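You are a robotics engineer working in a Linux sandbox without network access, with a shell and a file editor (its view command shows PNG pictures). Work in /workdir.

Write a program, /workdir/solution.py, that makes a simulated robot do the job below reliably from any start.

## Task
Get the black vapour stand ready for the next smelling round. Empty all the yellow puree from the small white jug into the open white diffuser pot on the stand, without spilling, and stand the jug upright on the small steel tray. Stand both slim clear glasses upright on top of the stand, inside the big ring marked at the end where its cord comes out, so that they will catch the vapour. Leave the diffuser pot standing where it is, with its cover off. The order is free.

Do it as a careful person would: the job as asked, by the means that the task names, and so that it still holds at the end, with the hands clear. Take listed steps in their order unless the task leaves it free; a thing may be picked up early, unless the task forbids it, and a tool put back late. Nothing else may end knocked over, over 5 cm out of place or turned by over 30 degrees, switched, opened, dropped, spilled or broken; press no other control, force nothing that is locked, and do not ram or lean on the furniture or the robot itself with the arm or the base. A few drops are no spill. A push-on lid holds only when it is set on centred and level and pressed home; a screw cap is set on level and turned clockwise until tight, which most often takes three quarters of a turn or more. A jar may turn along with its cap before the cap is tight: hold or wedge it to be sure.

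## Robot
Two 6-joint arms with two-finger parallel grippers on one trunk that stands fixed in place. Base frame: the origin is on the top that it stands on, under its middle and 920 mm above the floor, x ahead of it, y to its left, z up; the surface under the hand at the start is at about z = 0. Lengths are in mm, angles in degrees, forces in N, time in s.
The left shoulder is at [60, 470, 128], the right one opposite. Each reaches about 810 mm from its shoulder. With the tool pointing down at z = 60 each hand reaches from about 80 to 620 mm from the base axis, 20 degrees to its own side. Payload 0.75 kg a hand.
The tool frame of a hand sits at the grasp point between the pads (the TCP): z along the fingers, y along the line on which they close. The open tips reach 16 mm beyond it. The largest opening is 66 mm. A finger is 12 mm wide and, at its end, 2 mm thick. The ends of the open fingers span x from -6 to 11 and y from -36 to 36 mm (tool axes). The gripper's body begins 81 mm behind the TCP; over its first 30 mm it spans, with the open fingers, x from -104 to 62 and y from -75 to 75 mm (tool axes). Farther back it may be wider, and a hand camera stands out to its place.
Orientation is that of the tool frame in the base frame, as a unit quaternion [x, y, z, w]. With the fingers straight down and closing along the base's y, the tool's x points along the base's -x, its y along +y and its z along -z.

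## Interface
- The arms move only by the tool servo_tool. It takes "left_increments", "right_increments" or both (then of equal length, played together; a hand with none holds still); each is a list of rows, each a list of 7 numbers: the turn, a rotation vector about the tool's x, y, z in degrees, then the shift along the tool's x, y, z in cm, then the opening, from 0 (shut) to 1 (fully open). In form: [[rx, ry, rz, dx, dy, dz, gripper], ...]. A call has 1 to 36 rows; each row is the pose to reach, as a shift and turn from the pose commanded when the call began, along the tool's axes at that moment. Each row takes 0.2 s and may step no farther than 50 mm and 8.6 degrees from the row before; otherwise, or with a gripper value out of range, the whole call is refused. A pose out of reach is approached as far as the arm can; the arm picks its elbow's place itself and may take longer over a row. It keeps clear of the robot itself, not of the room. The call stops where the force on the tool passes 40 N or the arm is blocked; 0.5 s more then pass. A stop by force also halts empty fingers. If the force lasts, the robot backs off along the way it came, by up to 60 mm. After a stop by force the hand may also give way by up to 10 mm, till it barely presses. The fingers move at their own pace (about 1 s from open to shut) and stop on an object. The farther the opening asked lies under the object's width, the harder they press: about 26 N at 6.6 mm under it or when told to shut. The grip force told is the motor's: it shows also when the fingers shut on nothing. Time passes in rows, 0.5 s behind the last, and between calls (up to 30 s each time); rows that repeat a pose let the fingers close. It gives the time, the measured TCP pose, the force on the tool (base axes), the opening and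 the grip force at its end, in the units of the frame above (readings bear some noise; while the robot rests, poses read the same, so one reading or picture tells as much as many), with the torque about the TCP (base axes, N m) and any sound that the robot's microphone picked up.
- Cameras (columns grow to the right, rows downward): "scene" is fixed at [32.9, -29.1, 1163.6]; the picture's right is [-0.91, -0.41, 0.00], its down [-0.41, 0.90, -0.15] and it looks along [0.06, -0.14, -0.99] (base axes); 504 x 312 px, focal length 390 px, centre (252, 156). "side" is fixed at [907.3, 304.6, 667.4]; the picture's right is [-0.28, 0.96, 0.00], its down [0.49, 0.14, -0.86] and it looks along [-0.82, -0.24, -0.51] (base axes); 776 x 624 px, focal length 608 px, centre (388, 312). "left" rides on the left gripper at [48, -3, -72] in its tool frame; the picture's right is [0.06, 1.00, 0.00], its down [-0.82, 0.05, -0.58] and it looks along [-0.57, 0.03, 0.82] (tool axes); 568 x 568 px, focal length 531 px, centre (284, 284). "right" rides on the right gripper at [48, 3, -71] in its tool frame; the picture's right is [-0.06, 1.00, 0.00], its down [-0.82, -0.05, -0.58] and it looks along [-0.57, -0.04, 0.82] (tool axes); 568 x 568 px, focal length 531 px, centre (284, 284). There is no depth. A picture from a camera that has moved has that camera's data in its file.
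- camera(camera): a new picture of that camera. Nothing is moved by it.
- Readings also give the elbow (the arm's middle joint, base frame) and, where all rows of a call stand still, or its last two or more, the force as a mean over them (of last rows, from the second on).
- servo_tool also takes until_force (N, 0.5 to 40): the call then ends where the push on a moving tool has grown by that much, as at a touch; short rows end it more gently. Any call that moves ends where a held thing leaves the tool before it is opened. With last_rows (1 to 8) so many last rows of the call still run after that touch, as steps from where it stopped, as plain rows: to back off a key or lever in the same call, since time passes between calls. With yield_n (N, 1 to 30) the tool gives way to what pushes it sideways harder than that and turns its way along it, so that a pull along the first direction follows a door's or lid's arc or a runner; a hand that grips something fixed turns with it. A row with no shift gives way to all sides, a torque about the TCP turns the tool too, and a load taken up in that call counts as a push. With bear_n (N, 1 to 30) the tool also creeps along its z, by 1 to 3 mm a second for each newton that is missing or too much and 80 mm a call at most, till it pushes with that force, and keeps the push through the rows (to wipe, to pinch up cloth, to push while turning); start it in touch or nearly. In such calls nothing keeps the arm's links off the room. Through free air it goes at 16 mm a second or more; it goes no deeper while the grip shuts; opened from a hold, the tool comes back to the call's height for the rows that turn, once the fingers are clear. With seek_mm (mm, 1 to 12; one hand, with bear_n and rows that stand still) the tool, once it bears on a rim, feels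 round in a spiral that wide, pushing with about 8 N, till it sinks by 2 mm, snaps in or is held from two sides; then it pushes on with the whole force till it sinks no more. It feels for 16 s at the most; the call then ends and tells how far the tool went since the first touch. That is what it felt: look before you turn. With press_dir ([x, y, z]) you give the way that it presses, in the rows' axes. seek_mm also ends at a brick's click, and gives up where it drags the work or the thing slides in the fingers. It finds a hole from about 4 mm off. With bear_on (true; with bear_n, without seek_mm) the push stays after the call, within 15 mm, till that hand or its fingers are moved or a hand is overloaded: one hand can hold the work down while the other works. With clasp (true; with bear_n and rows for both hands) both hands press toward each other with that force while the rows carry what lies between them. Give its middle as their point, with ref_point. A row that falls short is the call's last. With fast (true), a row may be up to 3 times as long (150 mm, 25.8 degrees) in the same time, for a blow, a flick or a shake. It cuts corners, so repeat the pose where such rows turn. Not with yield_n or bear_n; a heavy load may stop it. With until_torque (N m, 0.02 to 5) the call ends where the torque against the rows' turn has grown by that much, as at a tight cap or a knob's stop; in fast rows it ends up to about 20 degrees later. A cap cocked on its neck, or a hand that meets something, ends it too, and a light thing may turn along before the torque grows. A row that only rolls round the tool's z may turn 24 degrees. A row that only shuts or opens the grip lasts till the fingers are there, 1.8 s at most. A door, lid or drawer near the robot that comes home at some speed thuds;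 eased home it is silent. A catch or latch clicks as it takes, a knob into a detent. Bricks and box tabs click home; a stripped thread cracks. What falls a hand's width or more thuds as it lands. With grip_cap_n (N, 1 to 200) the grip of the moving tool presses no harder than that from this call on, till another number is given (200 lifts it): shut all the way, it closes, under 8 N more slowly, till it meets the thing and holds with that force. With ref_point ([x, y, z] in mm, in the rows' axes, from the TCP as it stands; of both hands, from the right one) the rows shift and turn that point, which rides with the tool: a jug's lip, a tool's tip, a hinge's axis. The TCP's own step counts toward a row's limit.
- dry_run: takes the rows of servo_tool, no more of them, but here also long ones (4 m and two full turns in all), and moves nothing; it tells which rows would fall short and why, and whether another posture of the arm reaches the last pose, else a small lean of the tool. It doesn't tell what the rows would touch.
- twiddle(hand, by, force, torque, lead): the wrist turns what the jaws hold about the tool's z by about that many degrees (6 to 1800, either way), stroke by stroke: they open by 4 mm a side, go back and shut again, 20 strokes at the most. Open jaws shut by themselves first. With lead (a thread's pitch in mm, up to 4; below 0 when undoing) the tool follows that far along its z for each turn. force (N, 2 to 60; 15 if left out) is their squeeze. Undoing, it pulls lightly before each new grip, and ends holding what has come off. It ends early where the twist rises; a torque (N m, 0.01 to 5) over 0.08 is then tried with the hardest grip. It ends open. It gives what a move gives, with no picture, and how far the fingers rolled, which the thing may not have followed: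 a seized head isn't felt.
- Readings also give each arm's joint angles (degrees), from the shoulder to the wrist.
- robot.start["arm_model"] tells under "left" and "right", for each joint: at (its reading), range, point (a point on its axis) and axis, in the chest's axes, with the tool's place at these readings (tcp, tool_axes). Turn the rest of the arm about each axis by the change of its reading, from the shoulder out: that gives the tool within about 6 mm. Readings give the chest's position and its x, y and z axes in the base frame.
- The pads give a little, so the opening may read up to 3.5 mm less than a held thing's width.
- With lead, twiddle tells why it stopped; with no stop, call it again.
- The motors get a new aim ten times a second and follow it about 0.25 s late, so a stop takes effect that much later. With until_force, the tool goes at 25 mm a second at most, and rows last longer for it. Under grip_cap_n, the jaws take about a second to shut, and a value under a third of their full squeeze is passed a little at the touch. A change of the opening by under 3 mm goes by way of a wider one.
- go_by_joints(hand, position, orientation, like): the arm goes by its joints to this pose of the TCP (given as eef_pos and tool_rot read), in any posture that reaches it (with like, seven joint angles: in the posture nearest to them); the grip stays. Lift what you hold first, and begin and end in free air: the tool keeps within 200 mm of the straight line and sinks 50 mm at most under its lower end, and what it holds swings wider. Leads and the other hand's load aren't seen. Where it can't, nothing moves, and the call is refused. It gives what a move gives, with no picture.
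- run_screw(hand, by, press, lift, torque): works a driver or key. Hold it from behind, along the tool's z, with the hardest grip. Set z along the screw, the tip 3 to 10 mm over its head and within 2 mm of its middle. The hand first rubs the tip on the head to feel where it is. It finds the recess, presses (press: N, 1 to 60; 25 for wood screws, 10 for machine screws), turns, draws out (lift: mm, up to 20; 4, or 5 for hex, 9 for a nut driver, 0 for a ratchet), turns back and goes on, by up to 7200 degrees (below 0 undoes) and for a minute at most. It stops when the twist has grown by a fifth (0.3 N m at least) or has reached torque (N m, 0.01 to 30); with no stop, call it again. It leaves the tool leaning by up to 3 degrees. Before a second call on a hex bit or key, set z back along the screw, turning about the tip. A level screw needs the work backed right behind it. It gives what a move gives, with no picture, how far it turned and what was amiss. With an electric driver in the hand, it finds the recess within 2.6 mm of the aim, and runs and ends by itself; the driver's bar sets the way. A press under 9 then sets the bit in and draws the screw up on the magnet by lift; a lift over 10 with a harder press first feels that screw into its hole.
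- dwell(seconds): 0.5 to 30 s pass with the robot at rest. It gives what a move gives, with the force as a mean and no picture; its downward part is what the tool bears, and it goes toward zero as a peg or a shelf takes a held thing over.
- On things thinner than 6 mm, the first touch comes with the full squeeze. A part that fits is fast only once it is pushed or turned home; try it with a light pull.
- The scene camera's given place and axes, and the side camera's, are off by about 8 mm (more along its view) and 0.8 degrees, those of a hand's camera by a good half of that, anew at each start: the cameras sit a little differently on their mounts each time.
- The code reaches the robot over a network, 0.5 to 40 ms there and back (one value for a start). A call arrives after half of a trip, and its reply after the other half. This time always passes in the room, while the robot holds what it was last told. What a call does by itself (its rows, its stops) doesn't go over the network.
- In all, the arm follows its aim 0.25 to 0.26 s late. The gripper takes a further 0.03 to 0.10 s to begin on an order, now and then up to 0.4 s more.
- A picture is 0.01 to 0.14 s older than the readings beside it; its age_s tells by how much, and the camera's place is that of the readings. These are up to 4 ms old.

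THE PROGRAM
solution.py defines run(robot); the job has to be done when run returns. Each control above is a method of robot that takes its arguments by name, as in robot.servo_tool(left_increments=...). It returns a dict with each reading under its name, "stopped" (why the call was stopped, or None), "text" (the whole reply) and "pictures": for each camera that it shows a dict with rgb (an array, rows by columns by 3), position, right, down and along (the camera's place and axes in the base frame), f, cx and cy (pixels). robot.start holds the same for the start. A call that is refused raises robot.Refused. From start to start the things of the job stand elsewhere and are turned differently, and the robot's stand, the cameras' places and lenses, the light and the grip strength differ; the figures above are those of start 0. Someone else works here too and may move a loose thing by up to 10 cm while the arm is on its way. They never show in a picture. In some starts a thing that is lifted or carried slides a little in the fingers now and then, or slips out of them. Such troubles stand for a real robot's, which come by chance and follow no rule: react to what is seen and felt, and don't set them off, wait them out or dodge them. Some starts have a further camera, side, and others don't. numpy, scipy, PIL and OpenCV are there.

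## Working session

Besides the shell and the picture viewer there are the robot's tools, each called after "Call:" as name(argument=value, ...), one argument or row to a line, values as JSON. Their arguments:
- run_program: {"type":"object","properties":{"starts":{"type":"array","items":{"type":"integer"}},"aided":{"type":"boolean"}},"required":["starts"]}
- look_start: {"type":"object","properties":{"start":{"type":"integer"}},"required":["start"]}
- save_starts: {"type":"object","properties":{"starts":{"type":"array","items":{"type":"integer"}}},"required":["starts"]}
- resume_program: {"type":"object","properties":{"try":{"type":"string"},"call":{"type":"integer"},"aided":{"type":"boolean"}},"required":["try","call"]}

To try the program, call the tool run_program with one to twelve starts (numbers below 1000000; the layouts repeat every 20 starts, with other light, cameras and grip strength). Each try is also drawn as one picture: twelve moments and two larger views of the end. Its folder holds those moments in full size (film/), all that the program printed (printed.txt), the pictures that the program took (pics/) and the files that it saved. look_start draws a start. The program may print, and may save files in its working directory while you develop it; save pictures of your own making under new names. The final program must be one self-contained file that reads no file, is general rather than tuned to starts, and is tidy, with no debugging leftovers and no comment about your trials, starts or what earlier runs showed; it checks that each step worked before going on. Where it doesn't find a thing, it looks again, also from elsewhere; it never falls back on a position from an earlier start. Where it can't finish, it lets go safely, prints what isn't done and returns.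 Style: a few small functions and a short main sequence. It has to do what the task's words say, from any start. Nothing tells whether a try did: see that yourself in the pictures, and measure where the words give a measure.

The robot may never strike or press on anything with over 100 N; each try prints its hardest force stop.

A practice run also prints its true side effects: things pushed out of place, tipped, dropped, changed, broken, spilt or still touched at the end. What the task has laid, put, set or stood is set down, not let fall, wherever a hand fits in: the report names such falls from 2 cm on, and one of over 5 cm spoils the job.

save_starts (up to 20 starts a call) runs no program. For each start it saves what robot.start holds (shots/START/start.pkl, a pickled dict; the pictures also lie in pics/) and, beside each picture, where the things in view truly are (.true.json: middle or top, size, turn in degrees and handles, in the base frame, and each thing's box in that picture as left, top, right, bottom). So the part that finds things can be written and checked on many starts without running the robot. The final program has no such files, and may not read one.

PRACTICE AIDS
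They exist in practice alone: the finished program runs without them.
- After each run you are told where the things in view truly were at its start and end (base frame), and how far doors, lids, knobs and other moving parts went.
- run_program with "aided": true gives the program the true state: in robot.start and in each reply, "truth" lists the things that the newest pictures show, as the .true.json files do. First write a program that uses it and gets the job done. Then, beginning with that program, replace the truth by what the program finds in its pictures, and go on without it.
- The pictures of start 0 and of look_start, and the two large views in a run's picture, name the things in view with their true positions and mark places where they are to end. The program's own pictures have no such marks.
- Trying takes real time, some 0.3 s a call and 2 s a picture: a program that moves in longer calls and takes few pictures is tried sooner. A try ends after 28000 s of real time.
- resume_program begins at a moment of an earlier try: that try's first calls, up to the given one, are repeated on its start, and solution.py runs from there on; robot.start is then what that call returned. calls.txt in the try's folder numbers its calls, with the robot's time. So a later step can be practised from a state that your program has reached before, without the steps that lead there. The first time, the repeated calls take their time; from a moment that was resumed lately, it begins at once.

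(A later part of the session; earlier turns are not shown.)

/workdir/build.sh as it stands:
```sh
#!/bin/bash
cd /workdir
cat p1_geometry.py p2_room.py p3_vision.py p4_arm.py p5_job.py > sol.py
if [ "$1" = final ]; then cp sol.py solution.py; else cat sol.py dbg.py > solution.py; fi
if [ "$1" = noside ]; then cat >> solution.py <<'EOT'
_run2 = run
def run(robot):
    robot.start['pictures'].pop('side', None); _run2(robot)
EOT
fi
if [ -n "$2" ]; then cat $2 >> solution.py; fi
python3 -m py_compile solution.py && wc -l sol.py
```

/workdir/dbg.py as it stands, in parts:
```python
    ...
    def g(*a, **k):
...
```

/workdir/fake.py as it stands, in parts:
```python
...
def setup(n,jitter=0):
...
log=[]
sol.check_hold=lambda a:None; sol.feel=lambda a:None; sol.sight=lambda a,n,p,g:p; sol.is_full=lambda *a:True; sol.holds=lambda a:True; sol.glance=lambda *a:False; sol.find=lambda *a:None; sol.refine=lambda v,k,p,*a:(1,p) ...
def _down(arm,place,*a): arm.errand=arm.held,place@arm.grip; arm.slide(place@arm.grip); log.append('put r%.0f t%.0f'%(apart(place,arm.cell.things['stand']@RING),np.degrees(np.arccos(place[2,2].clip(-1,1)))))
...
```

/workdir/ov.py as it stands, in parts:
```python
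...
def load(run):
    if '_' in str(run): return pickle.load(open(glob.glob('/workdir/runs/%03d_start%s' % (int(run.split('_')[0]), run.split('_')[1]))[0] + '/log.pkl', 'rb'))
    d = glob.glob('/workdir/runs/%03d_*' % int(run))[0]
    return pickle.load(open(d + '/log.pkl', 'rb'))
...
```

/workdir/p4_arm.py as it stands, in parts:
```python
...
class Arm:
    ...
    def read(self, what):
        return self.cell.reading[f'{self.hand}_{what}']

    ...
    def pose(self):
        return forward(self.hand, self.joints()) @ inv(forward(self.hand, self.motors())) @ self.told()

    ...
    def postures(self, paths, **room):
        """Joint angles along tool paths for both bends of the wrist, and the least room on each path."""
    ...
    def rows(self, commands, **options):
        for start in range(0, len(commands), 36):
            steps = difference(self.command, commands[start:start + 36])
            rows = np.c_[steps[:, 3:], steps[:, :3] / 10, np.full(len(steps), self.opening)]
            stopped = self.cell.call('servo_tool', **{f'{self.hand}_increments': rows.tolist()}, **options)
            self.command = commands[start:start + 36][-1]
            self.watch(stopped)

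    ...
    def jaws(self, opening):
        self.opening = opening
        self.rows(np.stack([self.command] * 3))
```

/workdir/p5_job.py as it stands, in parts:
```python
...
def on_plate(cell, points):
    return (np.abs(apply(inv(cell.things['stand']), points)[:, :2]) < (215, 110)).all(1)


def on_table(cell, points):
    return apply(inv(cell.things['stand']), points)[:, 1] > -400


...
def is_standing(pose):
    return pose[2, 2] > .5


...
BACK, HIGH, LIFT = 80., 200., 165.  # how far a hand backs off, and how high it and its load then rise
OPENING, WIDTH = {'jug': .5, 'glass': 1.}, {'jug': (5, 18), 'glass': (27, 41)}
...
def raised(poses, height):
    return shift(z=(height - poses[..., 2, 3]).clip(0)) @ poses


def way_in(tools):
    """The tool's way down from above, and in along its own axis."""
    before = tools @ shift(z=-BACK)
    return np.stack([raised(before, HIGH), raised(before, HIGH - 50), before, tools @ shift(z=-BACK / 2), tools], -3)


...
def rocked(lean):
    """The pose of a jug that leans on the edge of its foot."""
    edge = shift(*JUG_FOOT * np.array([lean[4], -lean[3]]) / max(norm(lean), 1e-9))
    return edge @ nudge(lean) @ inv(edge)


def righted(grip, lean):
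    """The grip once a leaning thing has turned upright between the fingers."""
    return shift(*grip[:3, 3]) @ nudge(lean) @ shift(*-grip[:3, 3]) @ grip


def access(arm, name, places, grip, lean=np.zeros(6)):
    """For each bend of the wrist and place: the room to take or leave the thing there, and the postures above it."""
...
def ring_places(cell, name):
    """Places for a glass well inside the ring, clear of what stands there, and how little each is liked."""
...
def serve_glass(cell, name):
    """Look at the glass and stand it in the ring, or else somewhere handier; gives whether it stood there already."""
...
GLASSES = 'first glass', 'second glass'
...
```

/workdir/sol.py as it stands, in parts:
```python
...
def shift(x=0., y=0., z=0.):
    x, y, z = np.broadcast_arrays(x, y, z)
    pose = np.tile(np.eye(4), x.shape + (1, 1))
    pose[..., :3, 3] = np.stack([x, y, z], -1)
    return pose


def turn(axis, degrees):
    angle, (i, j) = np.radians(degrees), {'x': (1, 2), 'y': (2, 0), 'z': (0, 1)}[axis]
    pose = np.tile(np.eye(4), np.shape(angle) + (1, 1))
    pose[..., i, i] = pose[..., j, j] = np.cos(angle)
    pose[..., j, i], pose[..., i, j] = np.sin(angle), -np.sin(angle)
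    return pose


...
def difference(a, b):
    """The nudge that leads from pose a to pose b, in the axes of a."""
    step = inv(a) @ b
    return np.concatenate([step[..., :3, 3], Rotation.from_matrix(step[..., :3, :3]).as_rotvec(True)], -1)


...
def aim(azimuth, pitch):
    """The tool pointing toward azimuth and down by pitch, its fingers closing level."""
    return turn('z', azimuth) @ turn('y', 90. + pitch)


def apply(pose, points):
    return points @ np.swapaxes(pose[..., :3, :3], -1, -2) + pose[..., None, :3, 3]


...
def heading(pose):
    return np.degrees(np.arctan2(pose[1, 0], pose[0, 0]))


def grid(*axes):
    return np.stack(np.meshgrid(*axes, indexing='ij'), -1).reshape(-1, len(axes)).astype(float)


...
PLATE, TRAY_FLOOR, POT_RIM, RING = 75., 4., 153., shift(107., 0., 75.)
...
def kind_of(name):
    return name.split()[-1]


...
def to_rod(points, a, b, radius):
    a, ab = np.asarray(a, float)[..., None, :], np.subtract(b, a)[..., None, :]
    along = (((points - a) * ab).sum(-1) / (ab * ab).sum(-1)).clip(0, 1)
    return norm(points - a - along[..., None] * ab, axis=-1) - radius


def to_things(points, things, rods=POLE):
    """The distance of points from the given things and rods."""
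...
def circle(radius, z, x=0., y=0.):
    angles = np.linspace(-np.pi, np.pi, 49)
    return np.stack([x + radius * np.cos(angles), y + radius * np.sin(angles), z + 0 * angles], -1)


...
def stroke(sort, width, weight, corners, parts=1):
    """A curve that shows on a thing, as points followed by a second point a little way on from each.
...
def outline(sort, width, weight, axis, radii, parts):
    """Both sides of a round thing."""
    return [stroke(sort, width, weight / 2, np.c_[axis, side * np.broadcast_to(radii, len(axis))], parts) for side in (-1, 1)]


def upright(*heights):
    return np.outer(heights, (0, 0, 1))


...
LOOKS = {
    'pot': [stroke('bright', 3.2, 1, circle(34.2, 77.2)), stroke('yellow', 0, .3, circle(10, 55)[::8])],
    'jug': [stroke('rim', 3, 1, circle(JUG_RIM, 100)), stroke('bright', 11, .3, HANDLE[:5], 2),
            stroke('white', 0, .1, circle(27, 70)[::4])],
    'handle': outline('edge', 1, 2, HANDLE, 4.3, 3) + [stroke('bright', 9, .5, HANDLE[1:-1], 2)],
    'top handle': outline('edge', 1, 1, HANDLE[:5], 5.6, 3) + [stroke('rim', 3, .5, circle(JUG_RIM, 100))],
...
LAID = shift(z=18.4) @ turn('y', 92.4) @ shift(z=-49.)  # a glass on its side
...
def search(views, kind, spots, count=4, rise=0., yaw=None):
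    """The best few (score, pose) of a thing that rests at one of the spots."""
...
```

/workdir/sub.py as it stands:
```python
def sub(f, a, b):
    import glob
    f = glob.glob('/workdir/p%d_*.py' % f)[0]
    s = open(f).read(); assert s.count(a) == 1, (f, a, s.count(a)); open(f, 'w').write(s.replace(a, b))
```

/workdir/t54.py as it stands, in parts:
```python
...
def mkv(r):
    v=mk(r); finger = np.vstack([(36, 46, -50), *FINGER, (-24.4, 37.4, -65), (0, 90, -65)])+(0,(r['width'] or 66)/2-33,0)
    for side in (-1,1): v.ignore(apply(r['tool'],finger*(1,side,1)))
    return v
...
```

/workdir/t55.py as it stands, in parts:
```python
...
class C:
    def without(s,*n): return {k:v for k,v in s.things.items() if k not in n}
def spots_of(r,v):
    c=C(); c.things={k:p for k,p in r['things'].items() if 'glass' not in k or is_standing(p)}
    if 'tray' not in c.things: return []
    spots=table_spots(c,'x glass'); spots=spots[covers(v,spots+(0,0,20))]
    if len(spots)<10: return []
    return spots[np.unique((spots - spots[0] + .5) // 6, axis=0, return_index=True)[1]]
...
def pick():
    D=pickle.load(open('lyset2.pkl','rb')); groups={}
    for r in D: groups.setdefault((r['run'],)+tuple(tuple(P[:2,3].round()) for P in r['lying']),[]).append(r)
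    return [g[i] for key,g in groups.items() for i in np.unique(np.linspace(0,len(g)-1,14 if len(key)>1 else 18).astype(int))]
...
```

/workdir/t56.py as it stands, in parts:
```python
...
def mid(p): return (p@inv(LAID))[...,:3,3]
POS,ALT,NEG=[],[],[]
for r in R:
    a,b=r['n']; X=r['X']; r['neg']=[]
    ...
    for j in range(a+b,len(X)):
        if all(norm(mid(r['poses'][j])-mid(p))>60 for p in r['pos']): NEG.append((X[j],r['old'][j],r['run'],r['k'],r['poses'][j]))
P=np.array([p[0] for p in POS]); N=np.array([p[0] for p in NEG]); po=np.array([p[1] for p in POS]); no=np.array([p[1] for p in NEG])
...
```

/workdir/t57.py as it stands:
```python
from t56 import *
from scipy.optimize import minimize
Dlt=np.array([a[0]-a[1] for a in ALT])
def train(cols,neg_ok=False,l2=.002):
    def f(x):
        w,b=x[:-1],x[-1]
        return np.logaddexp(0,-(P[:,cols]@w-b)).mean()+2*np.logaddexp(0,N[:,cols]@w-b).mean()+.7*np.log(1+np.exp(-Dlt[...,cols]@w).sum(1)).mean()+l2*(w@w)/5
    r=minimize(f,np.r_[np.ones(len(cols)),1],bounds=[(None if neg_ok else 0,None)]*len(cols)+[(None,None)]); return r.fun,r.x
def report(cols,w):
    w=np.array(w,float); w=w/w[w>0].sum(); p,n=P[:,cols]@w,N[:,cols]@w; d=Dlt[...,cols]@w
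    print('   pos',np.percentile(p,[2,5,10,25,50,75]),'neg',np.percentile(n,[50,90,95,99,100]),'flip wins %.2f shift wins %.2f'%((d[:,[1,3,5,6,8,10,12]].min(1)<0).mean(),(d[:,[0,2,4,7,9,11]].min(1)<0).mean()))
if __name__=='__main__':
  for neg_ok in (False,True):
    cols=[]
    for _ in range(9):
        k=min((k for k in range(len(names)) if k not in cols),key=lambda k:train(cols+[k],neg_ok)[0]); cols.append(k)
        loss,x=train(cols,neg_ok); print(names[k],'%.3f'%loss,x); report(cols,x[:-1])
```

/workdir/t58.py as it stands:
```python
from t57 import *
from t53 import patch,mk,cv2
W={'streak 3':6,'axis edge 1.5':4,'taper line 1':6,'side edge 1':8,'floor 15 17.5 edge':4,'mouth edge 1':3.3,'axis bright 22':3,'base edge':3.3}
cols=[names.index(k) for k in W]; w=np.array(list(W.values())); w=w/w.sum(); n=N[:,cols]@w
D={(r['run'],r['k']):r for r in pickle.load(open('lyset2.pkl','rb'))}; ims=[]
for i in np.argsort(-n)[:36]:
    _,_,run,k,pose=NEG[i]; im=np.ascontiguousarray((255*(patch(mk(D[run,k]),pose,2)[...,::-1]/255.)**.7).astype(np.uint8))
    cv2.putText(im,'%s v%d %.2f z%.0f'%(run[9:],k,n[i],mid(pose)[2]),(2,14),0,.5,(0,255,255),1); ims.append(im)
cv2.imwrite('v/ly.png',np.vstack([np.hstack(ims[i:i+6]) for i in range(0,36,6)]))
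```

View /workdir/v/ly.png

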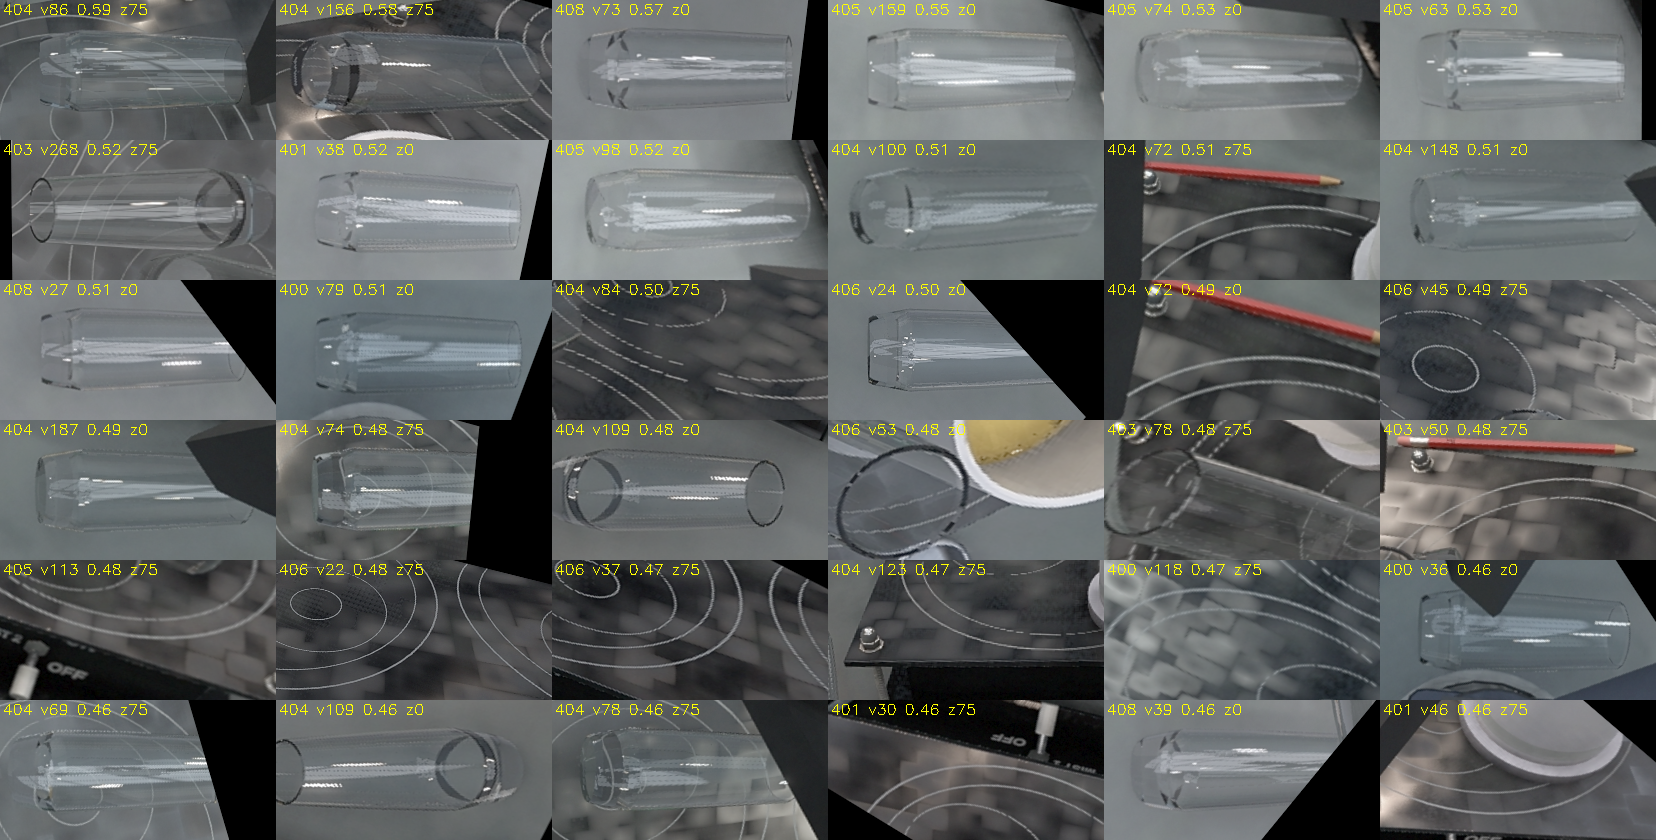

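```bash
cd /workdir && python3 - <<'EOF'
s=open('t56.py').read()
s=s.replace("POS,ALT,NEG=[],[],[]","POS,ALT,NEG=[],[],[]\nTR={(r['run'],r['k']):[np.array(t['centre'])-(0,0,18) for t in r['truth'] if t['name']=='aroma glass' and t['tilt']>45] for r in pickle.load(open('lyset2.pkl','rb'))}")
s=s.replace("if all(norm(mid(r['poses'][j])-mid(p))>60 for p in r['pos']):","if all(norm(mid(r['poses'][j])-p)>60 for p in TR[r['run'],r['k']]):")
open('t56.py','w').write(s)
EOF
python3 t57.py | grep -v '^$' | cut -c1-170; python3 t58.py
```

```text
streak 3 2.230 [13.12  6.8 ]
   pos [0.35 0.44 0.51 0.61 0.68 0.73] neg [0.2  0.47 0.54 0.63 0.7 ] flip wins 0.70 shift wins 0.54
taper line 1 1.256 [13.52  9.86 10.87]
   pos [0.39 0.42 0.47 0.52 0.59 0.65] neg [0.25 0.42 0.47 0.57 0.71] flip wins 0.07 shift wins 0.22
side edge 1 1.002 [11.84  8.56 11.25 15.77]
   pos [0.44 0.48 0.51 0.55 0.59 0.65] neg [0.31 0.45 0.5  0.57 0.65] flip wins 0.03 shift wins 0.11
floor 15 15 edge 0.887 [11.19  8.21  9.47  3.84 15.23]
   pos [0.41 0.45 0.47 0.52 0.56 0.61] neg [0.29 0.43 0.45 0.51 0.61] flip wins 0.03 shift wins 0.09
base edge 0.811 [11.23  6.93  9.18  4.42  3.63 16.17]
   pos [0.4  0.45 0.47 0.51 0.54 0.58] neg [0.29 0.42 0.45 0.5  0.59] flip wins 0.01 shift wins 0.08
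axis bright 22 0.736 [ 9.49  6.79  8.74  4.17  3.84  3.89 16.71]
   pos [0.41 0.44 0.47 0.52 0.55 0.59] neg [0.29 0.4  0.44 0.49 0.53] flip wins 0.03 shift wins 0.08
axis edge 1.5 0.696 [ 6.97  6.81  9.05  4.25  4.04  3.8   4.34 17.78]
   pos [0.42 0.45 0.47 0.52 0.55 0.58] neg [0.29 0.4  0.43 0.49 0.56] flip wins 0.01 shift wins 0.08
mouth edge 1 0.660 [ 6.76  6.32  8.53  3.9   3.86  3.6   4.32  3.09 17.61]
   pos [0.39 0.44 0.46 0.5  0.54 0.57] neg [0.27 0.38 0.42 0.47 0.54] flip wins 0.02 shift wins 0.08
axis bright 8 0.639 [ 5.94  6.56  8.18  4.07  3.82  3.08  4.27  3.28  2.81 17.82]
   pos [0.39 0.43 0.45 0.49 0.53 0.56] neg [0.27 0.37 0.41 0.45 0.52] flip wins 0.02 shift wins 0.07
streak 3 2.230 [13.12  6.8 ]
   pos [0.35 0.44 0.51 0.61 0.68 0.73] neg [0.2  0.47 0.54 0.63 0.7 ] flip wins 0.70 shift wins 0.54
taper line 1 1.256 [13.52  9.86 10.87]
   pos [0.39 0.42 0.47 0.52 0.59 0.65] neg [0.25 0.42 0.47 0.57 0.71] flip wins 0.07 shift wins 0.22
side edge 1 1.002 [11.84  8.57 11.25 15.77]
   pos [0.44 0.48 0.51 0.55 0.59 0.65] neg [0.31 0.45 0.5  0.57 0.65] flip wins 0.03 shift wins 0.11
floor 15 15 edge 0.887 [11.19  8.21  9.47  3.84 15.23]
   pos [0.41 0.45 0.47 0.52 0.56 0.61] neg [0.29 0.43 0.45 0.51 0.61] flip wins 0.03 shift wins 0.09
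base edge 0.811 [11.23  6.93  9.18  4.42  3.63 16.17]
   pos [0.4  0.45 0.47 0.51 0.54 0.58] neg [0.29 0.42 0.45 0.5  0.59] flip wins 0.01 shift wins 0.08
axis bright 22 0.736 [ 9.49  6.79  8.74  4.17  3.84  3.89 16.71]
   pos [0.41 0.44 0.47 0.52 0.55 0.59] neg [0.29 0.4  0.44 0.49 0.53] flip wins 0.03 shift wins 0.08
axis edge 1.5 0.696 [ 6.97  6.81  9.05  4.25  4.04  3.8   4.34 17.78]
   pos [0.42 0.45 0.47 0.52 0.55 0.58] neg [0.29 0.4  0.43 0.49 0.56] flip wins 0.01 shift wins 0.08
mouth edge 1 0.660 [ 6.76  6.32  8.53  3.9   3.86  3.6   4.32  3.09 17.61]
   pos [0.39 0.44 0.46 0.5  0.54 0.57] neg [0.27 0.38 0.42 0.47 0.54] flip wins 0.02 shift wins 0.08
outside 0.632 [ 6.34  6.33  8.54  3.86  3.75  3.58  4.27  2.98 -4.34 16.22]
   pos [0.36 0.41 0.44 0.49 0.52 0.56] neg [0.25 0.35 0.38 0.44 0.52] flip wins 0.03 shift wins 0.08
```

View /workdir/v/ly.png

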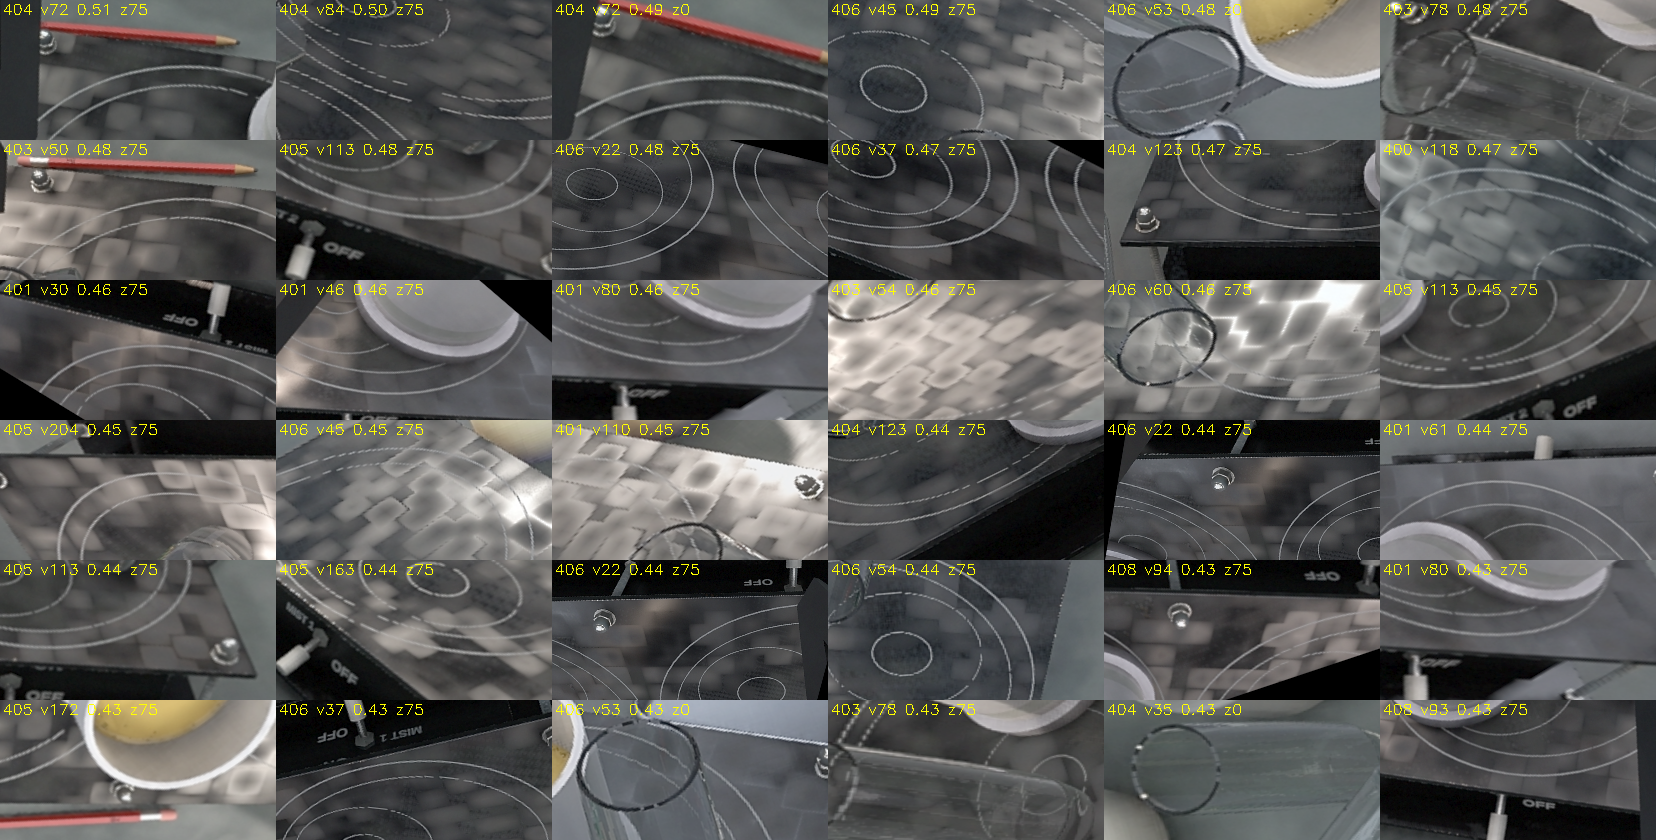

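```bash
cd /workdir && cat > t59.py <<'EOF'
"""top-1 test of lying-glass models"""
import pickle,sys,multiprocessing as mp,sol
from t55 import *
MODELS={'old':LOOKS['lying glass'],
 'new':[*outline('edge', 1, .85, upright(97, 18), (16.5, 19.6), 16), *outline('line', 1, .65, upright(17, 1), (19.6, 16.3), 5),
        *outline('edge', 1.5, 1, upright(92, 22), 2.5, 12), stroke('bright', 18, .6, upright(92, 18), 12),
        stroke('edge', 1.5, .4, circle(16, 0)), stroke('edge', 1.5, .4, circle(15, 15)), stroke('edge', 1, .33, circle(16.3, 98))]}
def mid(p): return (p@inv(LAID))[...,:3,3]
def one(r):
    v=mkv(r); spots=spots_of(r,v); out={}
    if not len(spots): return None
    tr=[np.array(t['centre'])-(0,0,18) for t in r['truth'] if t['name']=='aroma glass' and t['tilt']>45]
    for m in sys.argv[1:]:
        sol.LOOKS['lying glass']=MODELS[m]; rows=[]
        for s,p in search([v],'lying glass',spots):
            if any(norm(mid(p)-t)<60 for t in tr):
                P=min(r['lying'],key=lambda P:norm(mid(P)-mid(p)),default=None)
                if P is None or norm(mid(P)-mid(p))>60: rows.append((s,'border',0)); continue
                d=difference(P@inv(LAID),p@inv(LAID)); rows.append((s,'good' if abs(d[5])<8 and abs(d[0]-2)<9 and abs(d[1])<6 else 'flip' if abs(d[5])>160 else 'off',d))
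            else: rows.append((s,'false',mid(p)))
        out[m]=rows
    return r['run'],r['k'],[P[2,3]>50 for P in r['lying']],out
if __name__=='__main__':
    S=pick(); S=[r for i,r in enumerate(S) if r['lying'] or i%2]
    with mp.Pool(2) as p: R=[x for x in p.map(one,S,4) if x]
    pickle.dump(R,open('t59.pkl','wb'))
    from collections import Counter
    for m in sys.argv[1:]:
        for where in (False,True):
            sel=[o[m] for _,_,pl,o in R if pl==[where]]
            print(m,'plate' if where else 'table',dict(Counter(x[0][1] for x in sel)),'good scores',np.percentile([x[0][0] for x in sel if x[0][1]=='good'],[5,25,50,75]))
        print(m,'false max per view',np.percentile([max([s for s,k,_ in o[m] if k=='false'],default=0) for *_,o in R],[50,75,90,97,100]))
EOF
time python3 t59.py old new
```

```text
old table {'off': 47, 'good': 53, 'false': 4, 'flip': 9, 'border': 2} good scores [0.45 0.49 0.54 0.56]
old plate {'off': 15, 'flip': 2, 'false': 2, 'good': 9} good scores [0.45 0.57 0.62 0.64]
old false max per view [0.35 0.41 0.45 0.5  0.54]
new table {'good': 110, 'off': 2, 'flip': 1, 'false': 1, 'border': 1} good scores [0.48 0.53 0.56 0.59]
new plate {'good': 21, 'false': 1, 'flip': 2, 'off': 4} good scores [0.54 0.56 0.59 0.62]
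new false max per view [0.35 0.4  0.45 0.5  0.54]
real	6m55.608s
user	13m27.996s
sys	0m4.775s
```

```bash
cd /workdir && cat sub.py && python3 - <<'EOF'
from sub import sub
sub(3,"""    'lying glass': [*outline('edge', 1, .8, upright(97, 18), (16.5, 19.6), 16), stroke('bright', 14, .6, upright(92, 10), 12),
                    *outline('line', 1, .4, upright(17, 1), (19.6, 16.3), 5), stroke('edge', 1.5, .4, circle(16, 0)),
                    stroke('dark', 2.5, .3, circle(15.6, .5))],""",
"""    'lying glass': [*outline('edge', 1, .85, upright(97, 18), (16.5, 19.6), 16), *outline('line', 1, .65, upright(17, 1), (19.6, 16.3), 5),
                    *outline('edge', 1.5, 1, upright(92, 22), 2.5, 12), stroke('bright', 18, .6, upright(92, 18), 12),
                    *(stroke('edge', 1.5, .4, circle(16, z)) for z in (0, 15)), stroke('edge', 1, .33, circle(16.3, 98))],""")
sub(5,"'lying glass': .42,","'lying glass': .47,")
EOF
./build.sh debug; cat > t60.py <<'EOF'
"""can a lying glass be stood up? offline"""
import sys,multiprocessing as mp,time,fake,sol
from fake import *
def scene(n):
    r,c=setup(n%40,0); rng=np.random.default_rng(n); c.things['jug']=shift(*c.things['tray'][:2,3],4); name=GLASSES[n//40%2]
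    ring=c.things['stand']@RING
    if name==GLASSES[1]:
        pl,d=ring_places(c,GLASSES[0]); c.things[GLASSES[0]]=pl[(d+3*rng.random(len(d))).argmin()]
    plate=rng.random()<.35; was=c.things[name][:3,3]; pts=np.array([(-35,0,18),(0,0,18),(35,0,18.)])
    for _ in range(2000):
        at=ring[:3,3] if plate else was+rng.random()**2*.6*(ring[:3,3]-was)
        P=shift(*(at[:2]+rng.normal(0,55,2)),75*plate)@turn('z',rng.uniform(0,360)); p=apply(P,pts)
        if (on_plate(c,p).all() or not plate) and on_table(c,p).all() and apply(inv(c.things['stand']),p)[:,1].min()>-385 and to_things(p+(0,0,2),c.without(name)).min()>18:
            break
    if rng.random()<.4 and not plate:   # rolls on till it meets something
        s=rng.choice([-2,2])
        for _ in range(40):
            if to_things(apply(P@shift(y=s),pts)+(0,0,2),c.without(name)).min()<18.5: break
            P=P@shift(y=s)
    c.things[name]=P@LAID; return r,c,name,plate
def one(n):
    r,c,name,plate=scene(n); log.clear(); t0=time.time(); G=c.things[name]@inv(LAID); ok=False
    gap=to_things(apply(c.things[name],upright(15,49,85.))+(0,0,2),c.without(name)).min()-19
    try:
        for k in range(5):
            if serve_glass(c,name): ok=True; break
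    except Trouble as e: log.append('TROUBLE %s'%e)
    return n,plate,ok,'%d %s %s y%.0f gap %.0f '%(n,'plate' if plate else 'table',G[:2,3],heading(G),gap)+' '.join(log)+' %.0fs'%(time.time()-t0)
if __name__=='__main__':
    cv2.setNumThreads(1)
    with mp.Pool(2) as p: R=p.map(one,eval(sys.argv[1]),1)
    for r in R:
        if not r[2] or len(sys.argv)>2: print(r[3][:200])
    for pl in (False,True): print('plate' if pl else 'table',sum(r[2] for r in R if r[1]==pl),'of',sum(r[1]==pl for r in R))
    print([r[0] for r in R if not r[2]])
EOF
sed -i "s/sol.glance=lambda \*a:False/sol.glance=lambda *a:'there'/" fake.py; time OMP_NUM_THREADS=1 python3 t60.py "range(80)"
```

```text
def sub(f, a, b):
    import glob
    f = glob.glob('/workdir/p%d_*.py' % f)[0]
    s = open(f).read(); assert s.count(a) == 1, (f, a, s.count(a)); open(f, 'w').write(s.replace(a, b))
1361 sol.py
3 plate [308.  54.] y155 gap -1 TROUBLE no hand can take the first glass 2s
4 table [71. 30.] y-46 gap 2 TROUBLE no hand can take the first glass 3s
5 table [108.  -2.] y-115 gap 28 TROUBLE no hand can take the first glass 3s
8 plate [338. 120.] y67 gap -0 TROUBLE no hand can take the first glass 3s
15 table [135. -20.] y-85 gap 21 TROUBLE no hand can take the first glass 3s
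17 table [158.  16.] y-95 gap 6 TROUBLE no hand can take the first glass 2s
21 table [ 21. 159.] y159 gap 0 TROUBLE no hand can take the first glass 3s
30 plate [337. -30.] y-147 gap -0 TROUBLE no hand can take the first glass 2s
31 table [85. 45.] y-8 gap 0 TROUBLE no hand can take the first glass 3s
32 plate [337. 122.] y116 gap -0 TROUBLE no hand can take the first glass 5s
34 plate [336.  24.] y103 gap -0 TROUBLE no hand can take the first glass 2s
38 table [150.  22.] y81 gap -0 TROUBLE no hand can take the first glass 3s
39 table [134.  48.] y-95 gap 11 TROUBLE no hand can take the first glass 3s
40 table [135. 109.] y81 gap 13 TROUBLE no hand can take the second glass 3s
46 plate [345.  19.] y-80 gap -0 TROUBLE no hand can take the second glass 2s
47 table [54. 49.] y-31 gap -1 TROUBLE no hand can take the second glass 3s
48 plate [347. 219.] y143 gap -0 TROUBLE no hand can take the second glass 2s
49 table [132. 120.] y108 gap 11 TROUBLE no hand can take the second glass 3s
55 plate [242. -27.] y102 gap -1 TROUBLE no hand can take the second glass 2s
56 plate [385. 121.] y63 gap -0 TROUBLE no hand can take the second glass 2s
58 plate [358.  75.] y106 gap -0 TROUBLE no hand can take the second glass 2s
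65 table [145. 161.] y-80 gap 2 TROUBLE no hand can take the second glass 3s
66 table [79. 58.] y-176 gap -1 TROUBLE no hand can take the second glass 3s
71 plate [273. 157.] y35 gap -0 TROUBLE no hand can take the second glass 3s
72 plate [292.  63.] y163 gap -0 TROUBLE no hand can take the second glass 2s
79 plate [349.  11.] y140 gap -0 TROUBLE no hand can take the second glass 2s
table 39 of 52
plate 15 of 28
[3, 4, 5, 8, 15, 17, 21, 30, 31, 32, 34, 38, 39, 40, 46, 47, 48, 49, 55, 56, 58, 65, 66, 71, 72, 79]
real	5m3.706s
user	9m48.505s
sys	0m9.371s
```

```bash
cd /workdir && grep -n "OPENING" p*.py fake.py && python3 - <<'EOF'
from sub import sub
sub(5,"""def is_standing(pose):
    return pose[2, 2] > .5
""","""def is_standing(pose):
    return pose[2, 2] > .5


def look_of(name, pose):
    return kind_of(name) if is_standing(pose) or name == 'jug' else 'lying glass'
""")
sub(5,"OPENING, WIDTH = {'jug': .5, 'glass': 1.},","OPENING, WIDTH = {'jug': .5, 'glass': 1., 'lying glass': .76},")
sub(5,'''def access(arm, name, places, grip, lean=np.zeros(6)):
    """For each bend of the wrist and place: the room to take or leave the thing there, and the postures above it."""
    gap = 66 * OPENING[kind_of(name)]
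    empty, room = arm.postures(way_in(places @ righted(grip, lean)), gap=gap, without=[name])
    places = places @ rocked(lean)
    ups = np.stack([shift(z=35.) @ places, raised(places, LIFT - 50), raised(places, LIFT)], -3) @ grip
    loaded, loaded_room = arm.postures(ups, gap=gap / 2, load=name, grip=grip)
''','''def access(arm, name, places, grip, lean=np.zeros(6), taking=False):
    """For each bend of the wrist and place: the room to leave or take the thing there, and the postures above it."""
    gap = 66 * OPENING[look_of(name, places[0])]
    empty, room = arm.postures(way_in(places @ righted(grip, lean)), gap=gap, without=[name])
    places = places @ rocked(lean)
    ups = np.stack([shift(z=35.) @ places, raised(places, LIFT - 50), raised(places, LIFT)], -3) @ grip
    loaded, loaded_room = arm.postures(ups, gap=max(WIDTH[kind_of(name)]) - 2, load=None if taking else name, grip=grip, without=[name])
''')
sub(5,"    arm.jaws(OPENING[kind_of(name)])\n    for back","    arm.jaws(OPENING[look_of(name, place)])\n    for back")
sub(5,"    arm.jaws(OPENING[kind_of(name)])\n    arm.held, arm.errand","    arm.jaws(OPENING[look_of(name, arm.cell.things[name])])\n    arm.held, arm.errand")
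sub(5,"room, above, _ = access(arm, name, picks, grip)\n            if","room, above, _ = access(arm, name, picks, grip, taking=True)\n            if")
EOF
./build.sh debug; time OMP_NUM_THREADS=1 python3 t60.py "[3, 4, 5, 8, 15, 17, 21, 30, 31, 32, 34, 38, 39, 40, 46, 47, 48, 49, 55, 56, 58, 65, 66, 71, 72, 79]" v
```

```text
p5_job.py:186:OPENING, WIDTH = {'jug': .5, 'glass': 1.}, {'jug': (5, 18), 'glass': (27, 41)}
p5_job.py:220:    gap = 66 * OPENING[kind_of(name)]
p5_job.py:252:    arm.jaws(OPENING[kind_of(name)])
p5_job.py:314:    arm.jaws(OPENING[kind_of(name)])
fake.py:36:def _grasp(arm,name,place,grip,above): _g(arm,name,place,grip,above); log.append('| %s %s p%.0f c%.0f'%(arm.hand[0],name[:3],np.degrees(np.arcsin(-grip[2,2])),arm.room(arm.joints()[None],66*OPENING[kind_of(name)],without=[name])[0]))
1365 sol.py
3 plate [308.  54.] y155 gap -1 TROUBLE no hand can take the first glass 2s
4 table [71. 30.] y-46 gap 2 TROUBLE no hand can take the first glass 3s
5 table [108.  -2.] y-115 gap 28 | l fir p-25 c4 put r187 t92 | r fir p40 c11 put r48 t0 17s
8 plate [338. 120.] y67 gap -0 | l fir p40 c1 put r48 t0 3s
15 table [135. -20.] y-85 gap 21 TROUBLE no hand can take the first glass 3s
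17 table [158.  16.] y-95 gap 6 TROUBLE no hand can take the first glass 2s
21 table [ 21. 159.] y159 gap 0 | l fir p40 c5 put r48 t0 7s
30 plate [337. -30.] y-147 gap -0 TROUBLE no hand can take the first glass 2s
31 table [85. 45.] y-8 gap 0 | r fir p25 c7 put r48 t0 12s
32 plate [337. 122.] y116 gap -0 | l fir p-0 c0 put r184 t92 | l fir p40 c11 put r48 t0 19s
34 plate [336.  24.] y103 gap -0 | l fir p25 c2 put r56 t0 2s
38 table [150.  22.] y81 gap -0 TROUBLE no hand can take the first glass 3s
39 table [134.  48.] y-95 gap 11 TROUBLE no hand can take the first glass 3s
40 table [135. 109.] y81 gap 13 TROUBLE no hand can take the second glass 3s
46 plate [345.  19.] y-80 gap -0 TROUBLE no hand can take the second glass 2s
47 table [54. 49.] y-31 gap -1 TROUBLE no hand can take the second glass 4s
48 plate [347. 219.] y143 gap -0 TROUBLE no hand can take the second glass 2s
49 table [132. 120.] y108 gap 11 TROUBLE no hand can take the second glass 3s
55 plate [242. -27.] y102 gap -1 TROUBLE no hand can take the second glass 3s
56 plate [385. 121.] y63 gap -0 TROUBLE no hand can take the second glass 2s
58 plate [358.  75.] y106 gap -0 TROUBLE no hand can take the second glass 2s
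65 table [145. 161.] y-80 gap 2 TROUBLE no hand can take the second glass 3s
66 table [79. 58.] y-176 gap -1 | l sec p-0 c7 put r238 t92 | l sec p40 c11 put r63 t0 8s
71 plate [273. 157.] y35 gap -0 | l sec p25 c2 put r56 t0 2s
72 plate [292.  63.] y163 gap -0 TROUBLE no hand can take the second glass 2s
79 plate [349.  11.] y140 gap -0 TROUBLE no hand can take the second glass 2s
table 4 of 13
plate 4 of 13
[3, 4, 15, 17, 30, 38, 39, 40, 46, 47, 48, 49, 55, 56, 58, 65, 72, 79]
real	0m59.189s
user	1m53.356s
sys	0m2.166s
```

```bash
cd /workdir && python3 - <<'EOF'
from sub import sub
sub(5,"gap=max(WIDTH[kind_of(name)]) - 2, load","gap=33 * OPENING[kind_of(name)], load")
EOF
./build.sh debug; cat > t61.py <<'EOF'
from t60 import *
import matplotlib; 
EOF
python3 -c "import matplotlib" 2>&1; cat > t61.py <<'EOF'
from t60 import *
cases=[3, 4, 15, 17, 30, 38, 39, 40, 46, 47, 48, 49, 55, 56, 58, 65, 72, 79]; ims=[]
G=grid((15,30,45,60,75,88),range(-60,61,15),(0,180),(0,-12,12,-24,24),(6,10))
grips=turn('z',G[:,3])@shift(-G[:,4],0,G[:,0])@aim(0*G[:,1],G[:,1])@turn('z',G[:,2])
for n in cases:
    r,c,name,plate=scene(n); g=c.things[name]; out=[]
    for label,sel in (('level',(G[:,3]==0)&(G[:,4]==6)),('level10',G[:,3]==0),('lean',G[:,3]>-99)):
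        b=(-99,)
        for arm in c.arms:
            room=arm.postures(way_in(g@grips[sel]),gap=50,without=[name])[1].max(0); k=room.argmax()
            if room[k]>b[0]: b=(room[k],arm.hand[0],G[sel][k],(room>2).sum())
        out.append('%s %.1f %s %s n%d'%(label,*b))
    print(n,'plate' if plate else 'table',*out,sep=' | ')
    m=(g@inv(LAID))[:3,3]; X=grid(np.arange(140,-140,-1),np.arange(140,-140,-1),[20])+m
    im=np.full((280*280,3),230,np.uint8); im[to_things(X*(1,1,0)+(0,0,60),{'stand':c.things['stand']})<0]=150; im[to_things(X,c.without(name))<0]=60
    im[to_rod(X,*apply(g,upright(15,83.)),18)<0]=(255,150,0); im[to_rod(X,*apply(g,upright(5,8.)),10)<0]=(0,0,255); im=im.reshape(280,280,3); cv2.putText(im,str(n),(4,18),0,.6,(0,160,0),2); ims.append(im)
cv2.imwrite('v/ly.png',np.vstack([np.hstack(ims[i:i+6]) for i in range(0,18,6)]))
EOF
time python3 t61.py
```

```text
1365 sol.py
Traceback (most recent call last):
  File "<string>", line 1, in <module>
    import matplotlib
ModuleNotFoundError: No module named 'matplotlib'
3 | plate | level 6.0 l [15.  0.  0.  0.  6.] n2 | level10 7.0 l [15.  0.  0.  0. 10.] n4 | lean 7.4 l [ 30. -15. 180.  12.  10.] n19
4 | table | level 7.1 r [88. 15.  0.  0.  6.] n4 | level10 11.1 r [88. 15.  0.  0. 10.] n8 | lean 11.1 r [88. 15.  0.  0. 10.] n17
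15 | table | level -0.8 l [ 45. -15.   0.   0.   6.] n0 | level10 1.2 r [ 30. -15. 180.   0.  10.] n0 | lean 5.5 r [ 45.  15. 180.  12.  10.] n24
17 | table | level 0.2 l [75.  0.  0.  0.  6.] n0 | level10 2.3 l [75.  0.  0.  0. 10.] n2 | lean 4.6 l [75.  0.  0. 12. 10.] n6
30 | plate | level -2.5 r [ 88.  45. 180.   0.   6.] n0 | level10 -2.0 r [ 88.  45. 180.   0.  10.] n0 | lean 2.1 l [ 15. -45.   0.  24.  10.] n1
38 | table | level -7.1 r [ 15. -30.   0.   0.   6.] n0 | level10 -7.1 r [ 15. -30.   0.   0.   6.] n0 | lean 5.8 r [ 15. -45. 180. -24.  10.] n10
39 | table | level 2.0 r [ 88.  15. 180.   0.   6.] n1 | level10 3.0 r [ 88.  15. 180.   0.  10.] n2 | lean 3.0 r [ 88.  15. 180.   0.  10.] n2
40 | table | level 0.3 l [ 15. -15.   0.   0.   6.] n0 | level10 0.3 l [ 15. -15.   0.   0.   6.] n0 | lean 4.8 r [ 15. -15.   0. -12.  10.] n7
46 | plate | level -7.0 l [ 15. -15.   0.   0.   6.] n0 | level10 -7.0 l [ 15. -15.   0.   0.   6.] n0 | lean 0.0 l [ 60. -15. 180. -24.  10.] n0
47 | table | level 8.0 r [88. 30.  0.  0.  6.] n6 | level10 10.3 r [ 88.  45. 180.   0.  10.] n14 | lean 10.3 r [ 88.  45. 180.   0.  10.] n34
48 | plate | level 9.1 l [ 30. -15. 180.   0.   6.] n10 | level10 12.4 l [ 45. -15. 180.   0.  10.] n21 | lean 12.4 l [ 45. -15. 180.   0.  10.] n95
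49 | table | level 6.1 l [88. 15.  0.  0.  6.] n8 | level10 9.3 l [ 88.  15. 180.   0.  10.] n18 | lean 9.3 l [ 88.  15. 180.   0.  10.] n83
55 | plate | level 8.7 l [88. 30.  0.  0.  6.] n4 | level10 9.6 l [ 88.  30. 180.   0.  10.] n9 | lean 9.6 l [ 88.  30. 180.   0.  10.] n16
56 | plate | level 3.3 l [ 88.  60. 180.   0.   6.] n1 | level10 3.4 l [ 88.  60. 180.   0.  10.] n2 | lean 9.5 r [ 75. -45. 180.  24.  10.] n23
58 | plate | level -1.8 r [ 15. -60.   0.   0.   6.] n0 | level10 -1.8 l [30. 15.  0.  0. 10.] n0 | lean 4.3 r [ 15. -60. 180.  24.  10.] n3
65 | table | level -4.2 l [ 60. -15. 180.   0.   6.] n0 | level10 -4.2 l [ 60. -15. 180.   0.   6.] n0 | lean 1.7 l [15. 15.  0. 24. 10.] n0
72 | plate | level -4.5 l [ 30.  15. 180.   0.   6.] n0 | level10 -4.2 l [ 15.  30. 180.   0.  10.] n0 | lean 7.8 l [ 30.  15.   0. -12.  10.] n29
79 | plate | level -3.3 l [88. 15.  0.  0.  6.] n0 | level10 -3.3 l [88. 15.  0.  0. 10.] n0 | lean 11.5 r [ 15. -45. 180. -12.  10.] n32
real	0m19.838s
user	0m23.909s
sys	0m0.653s
```

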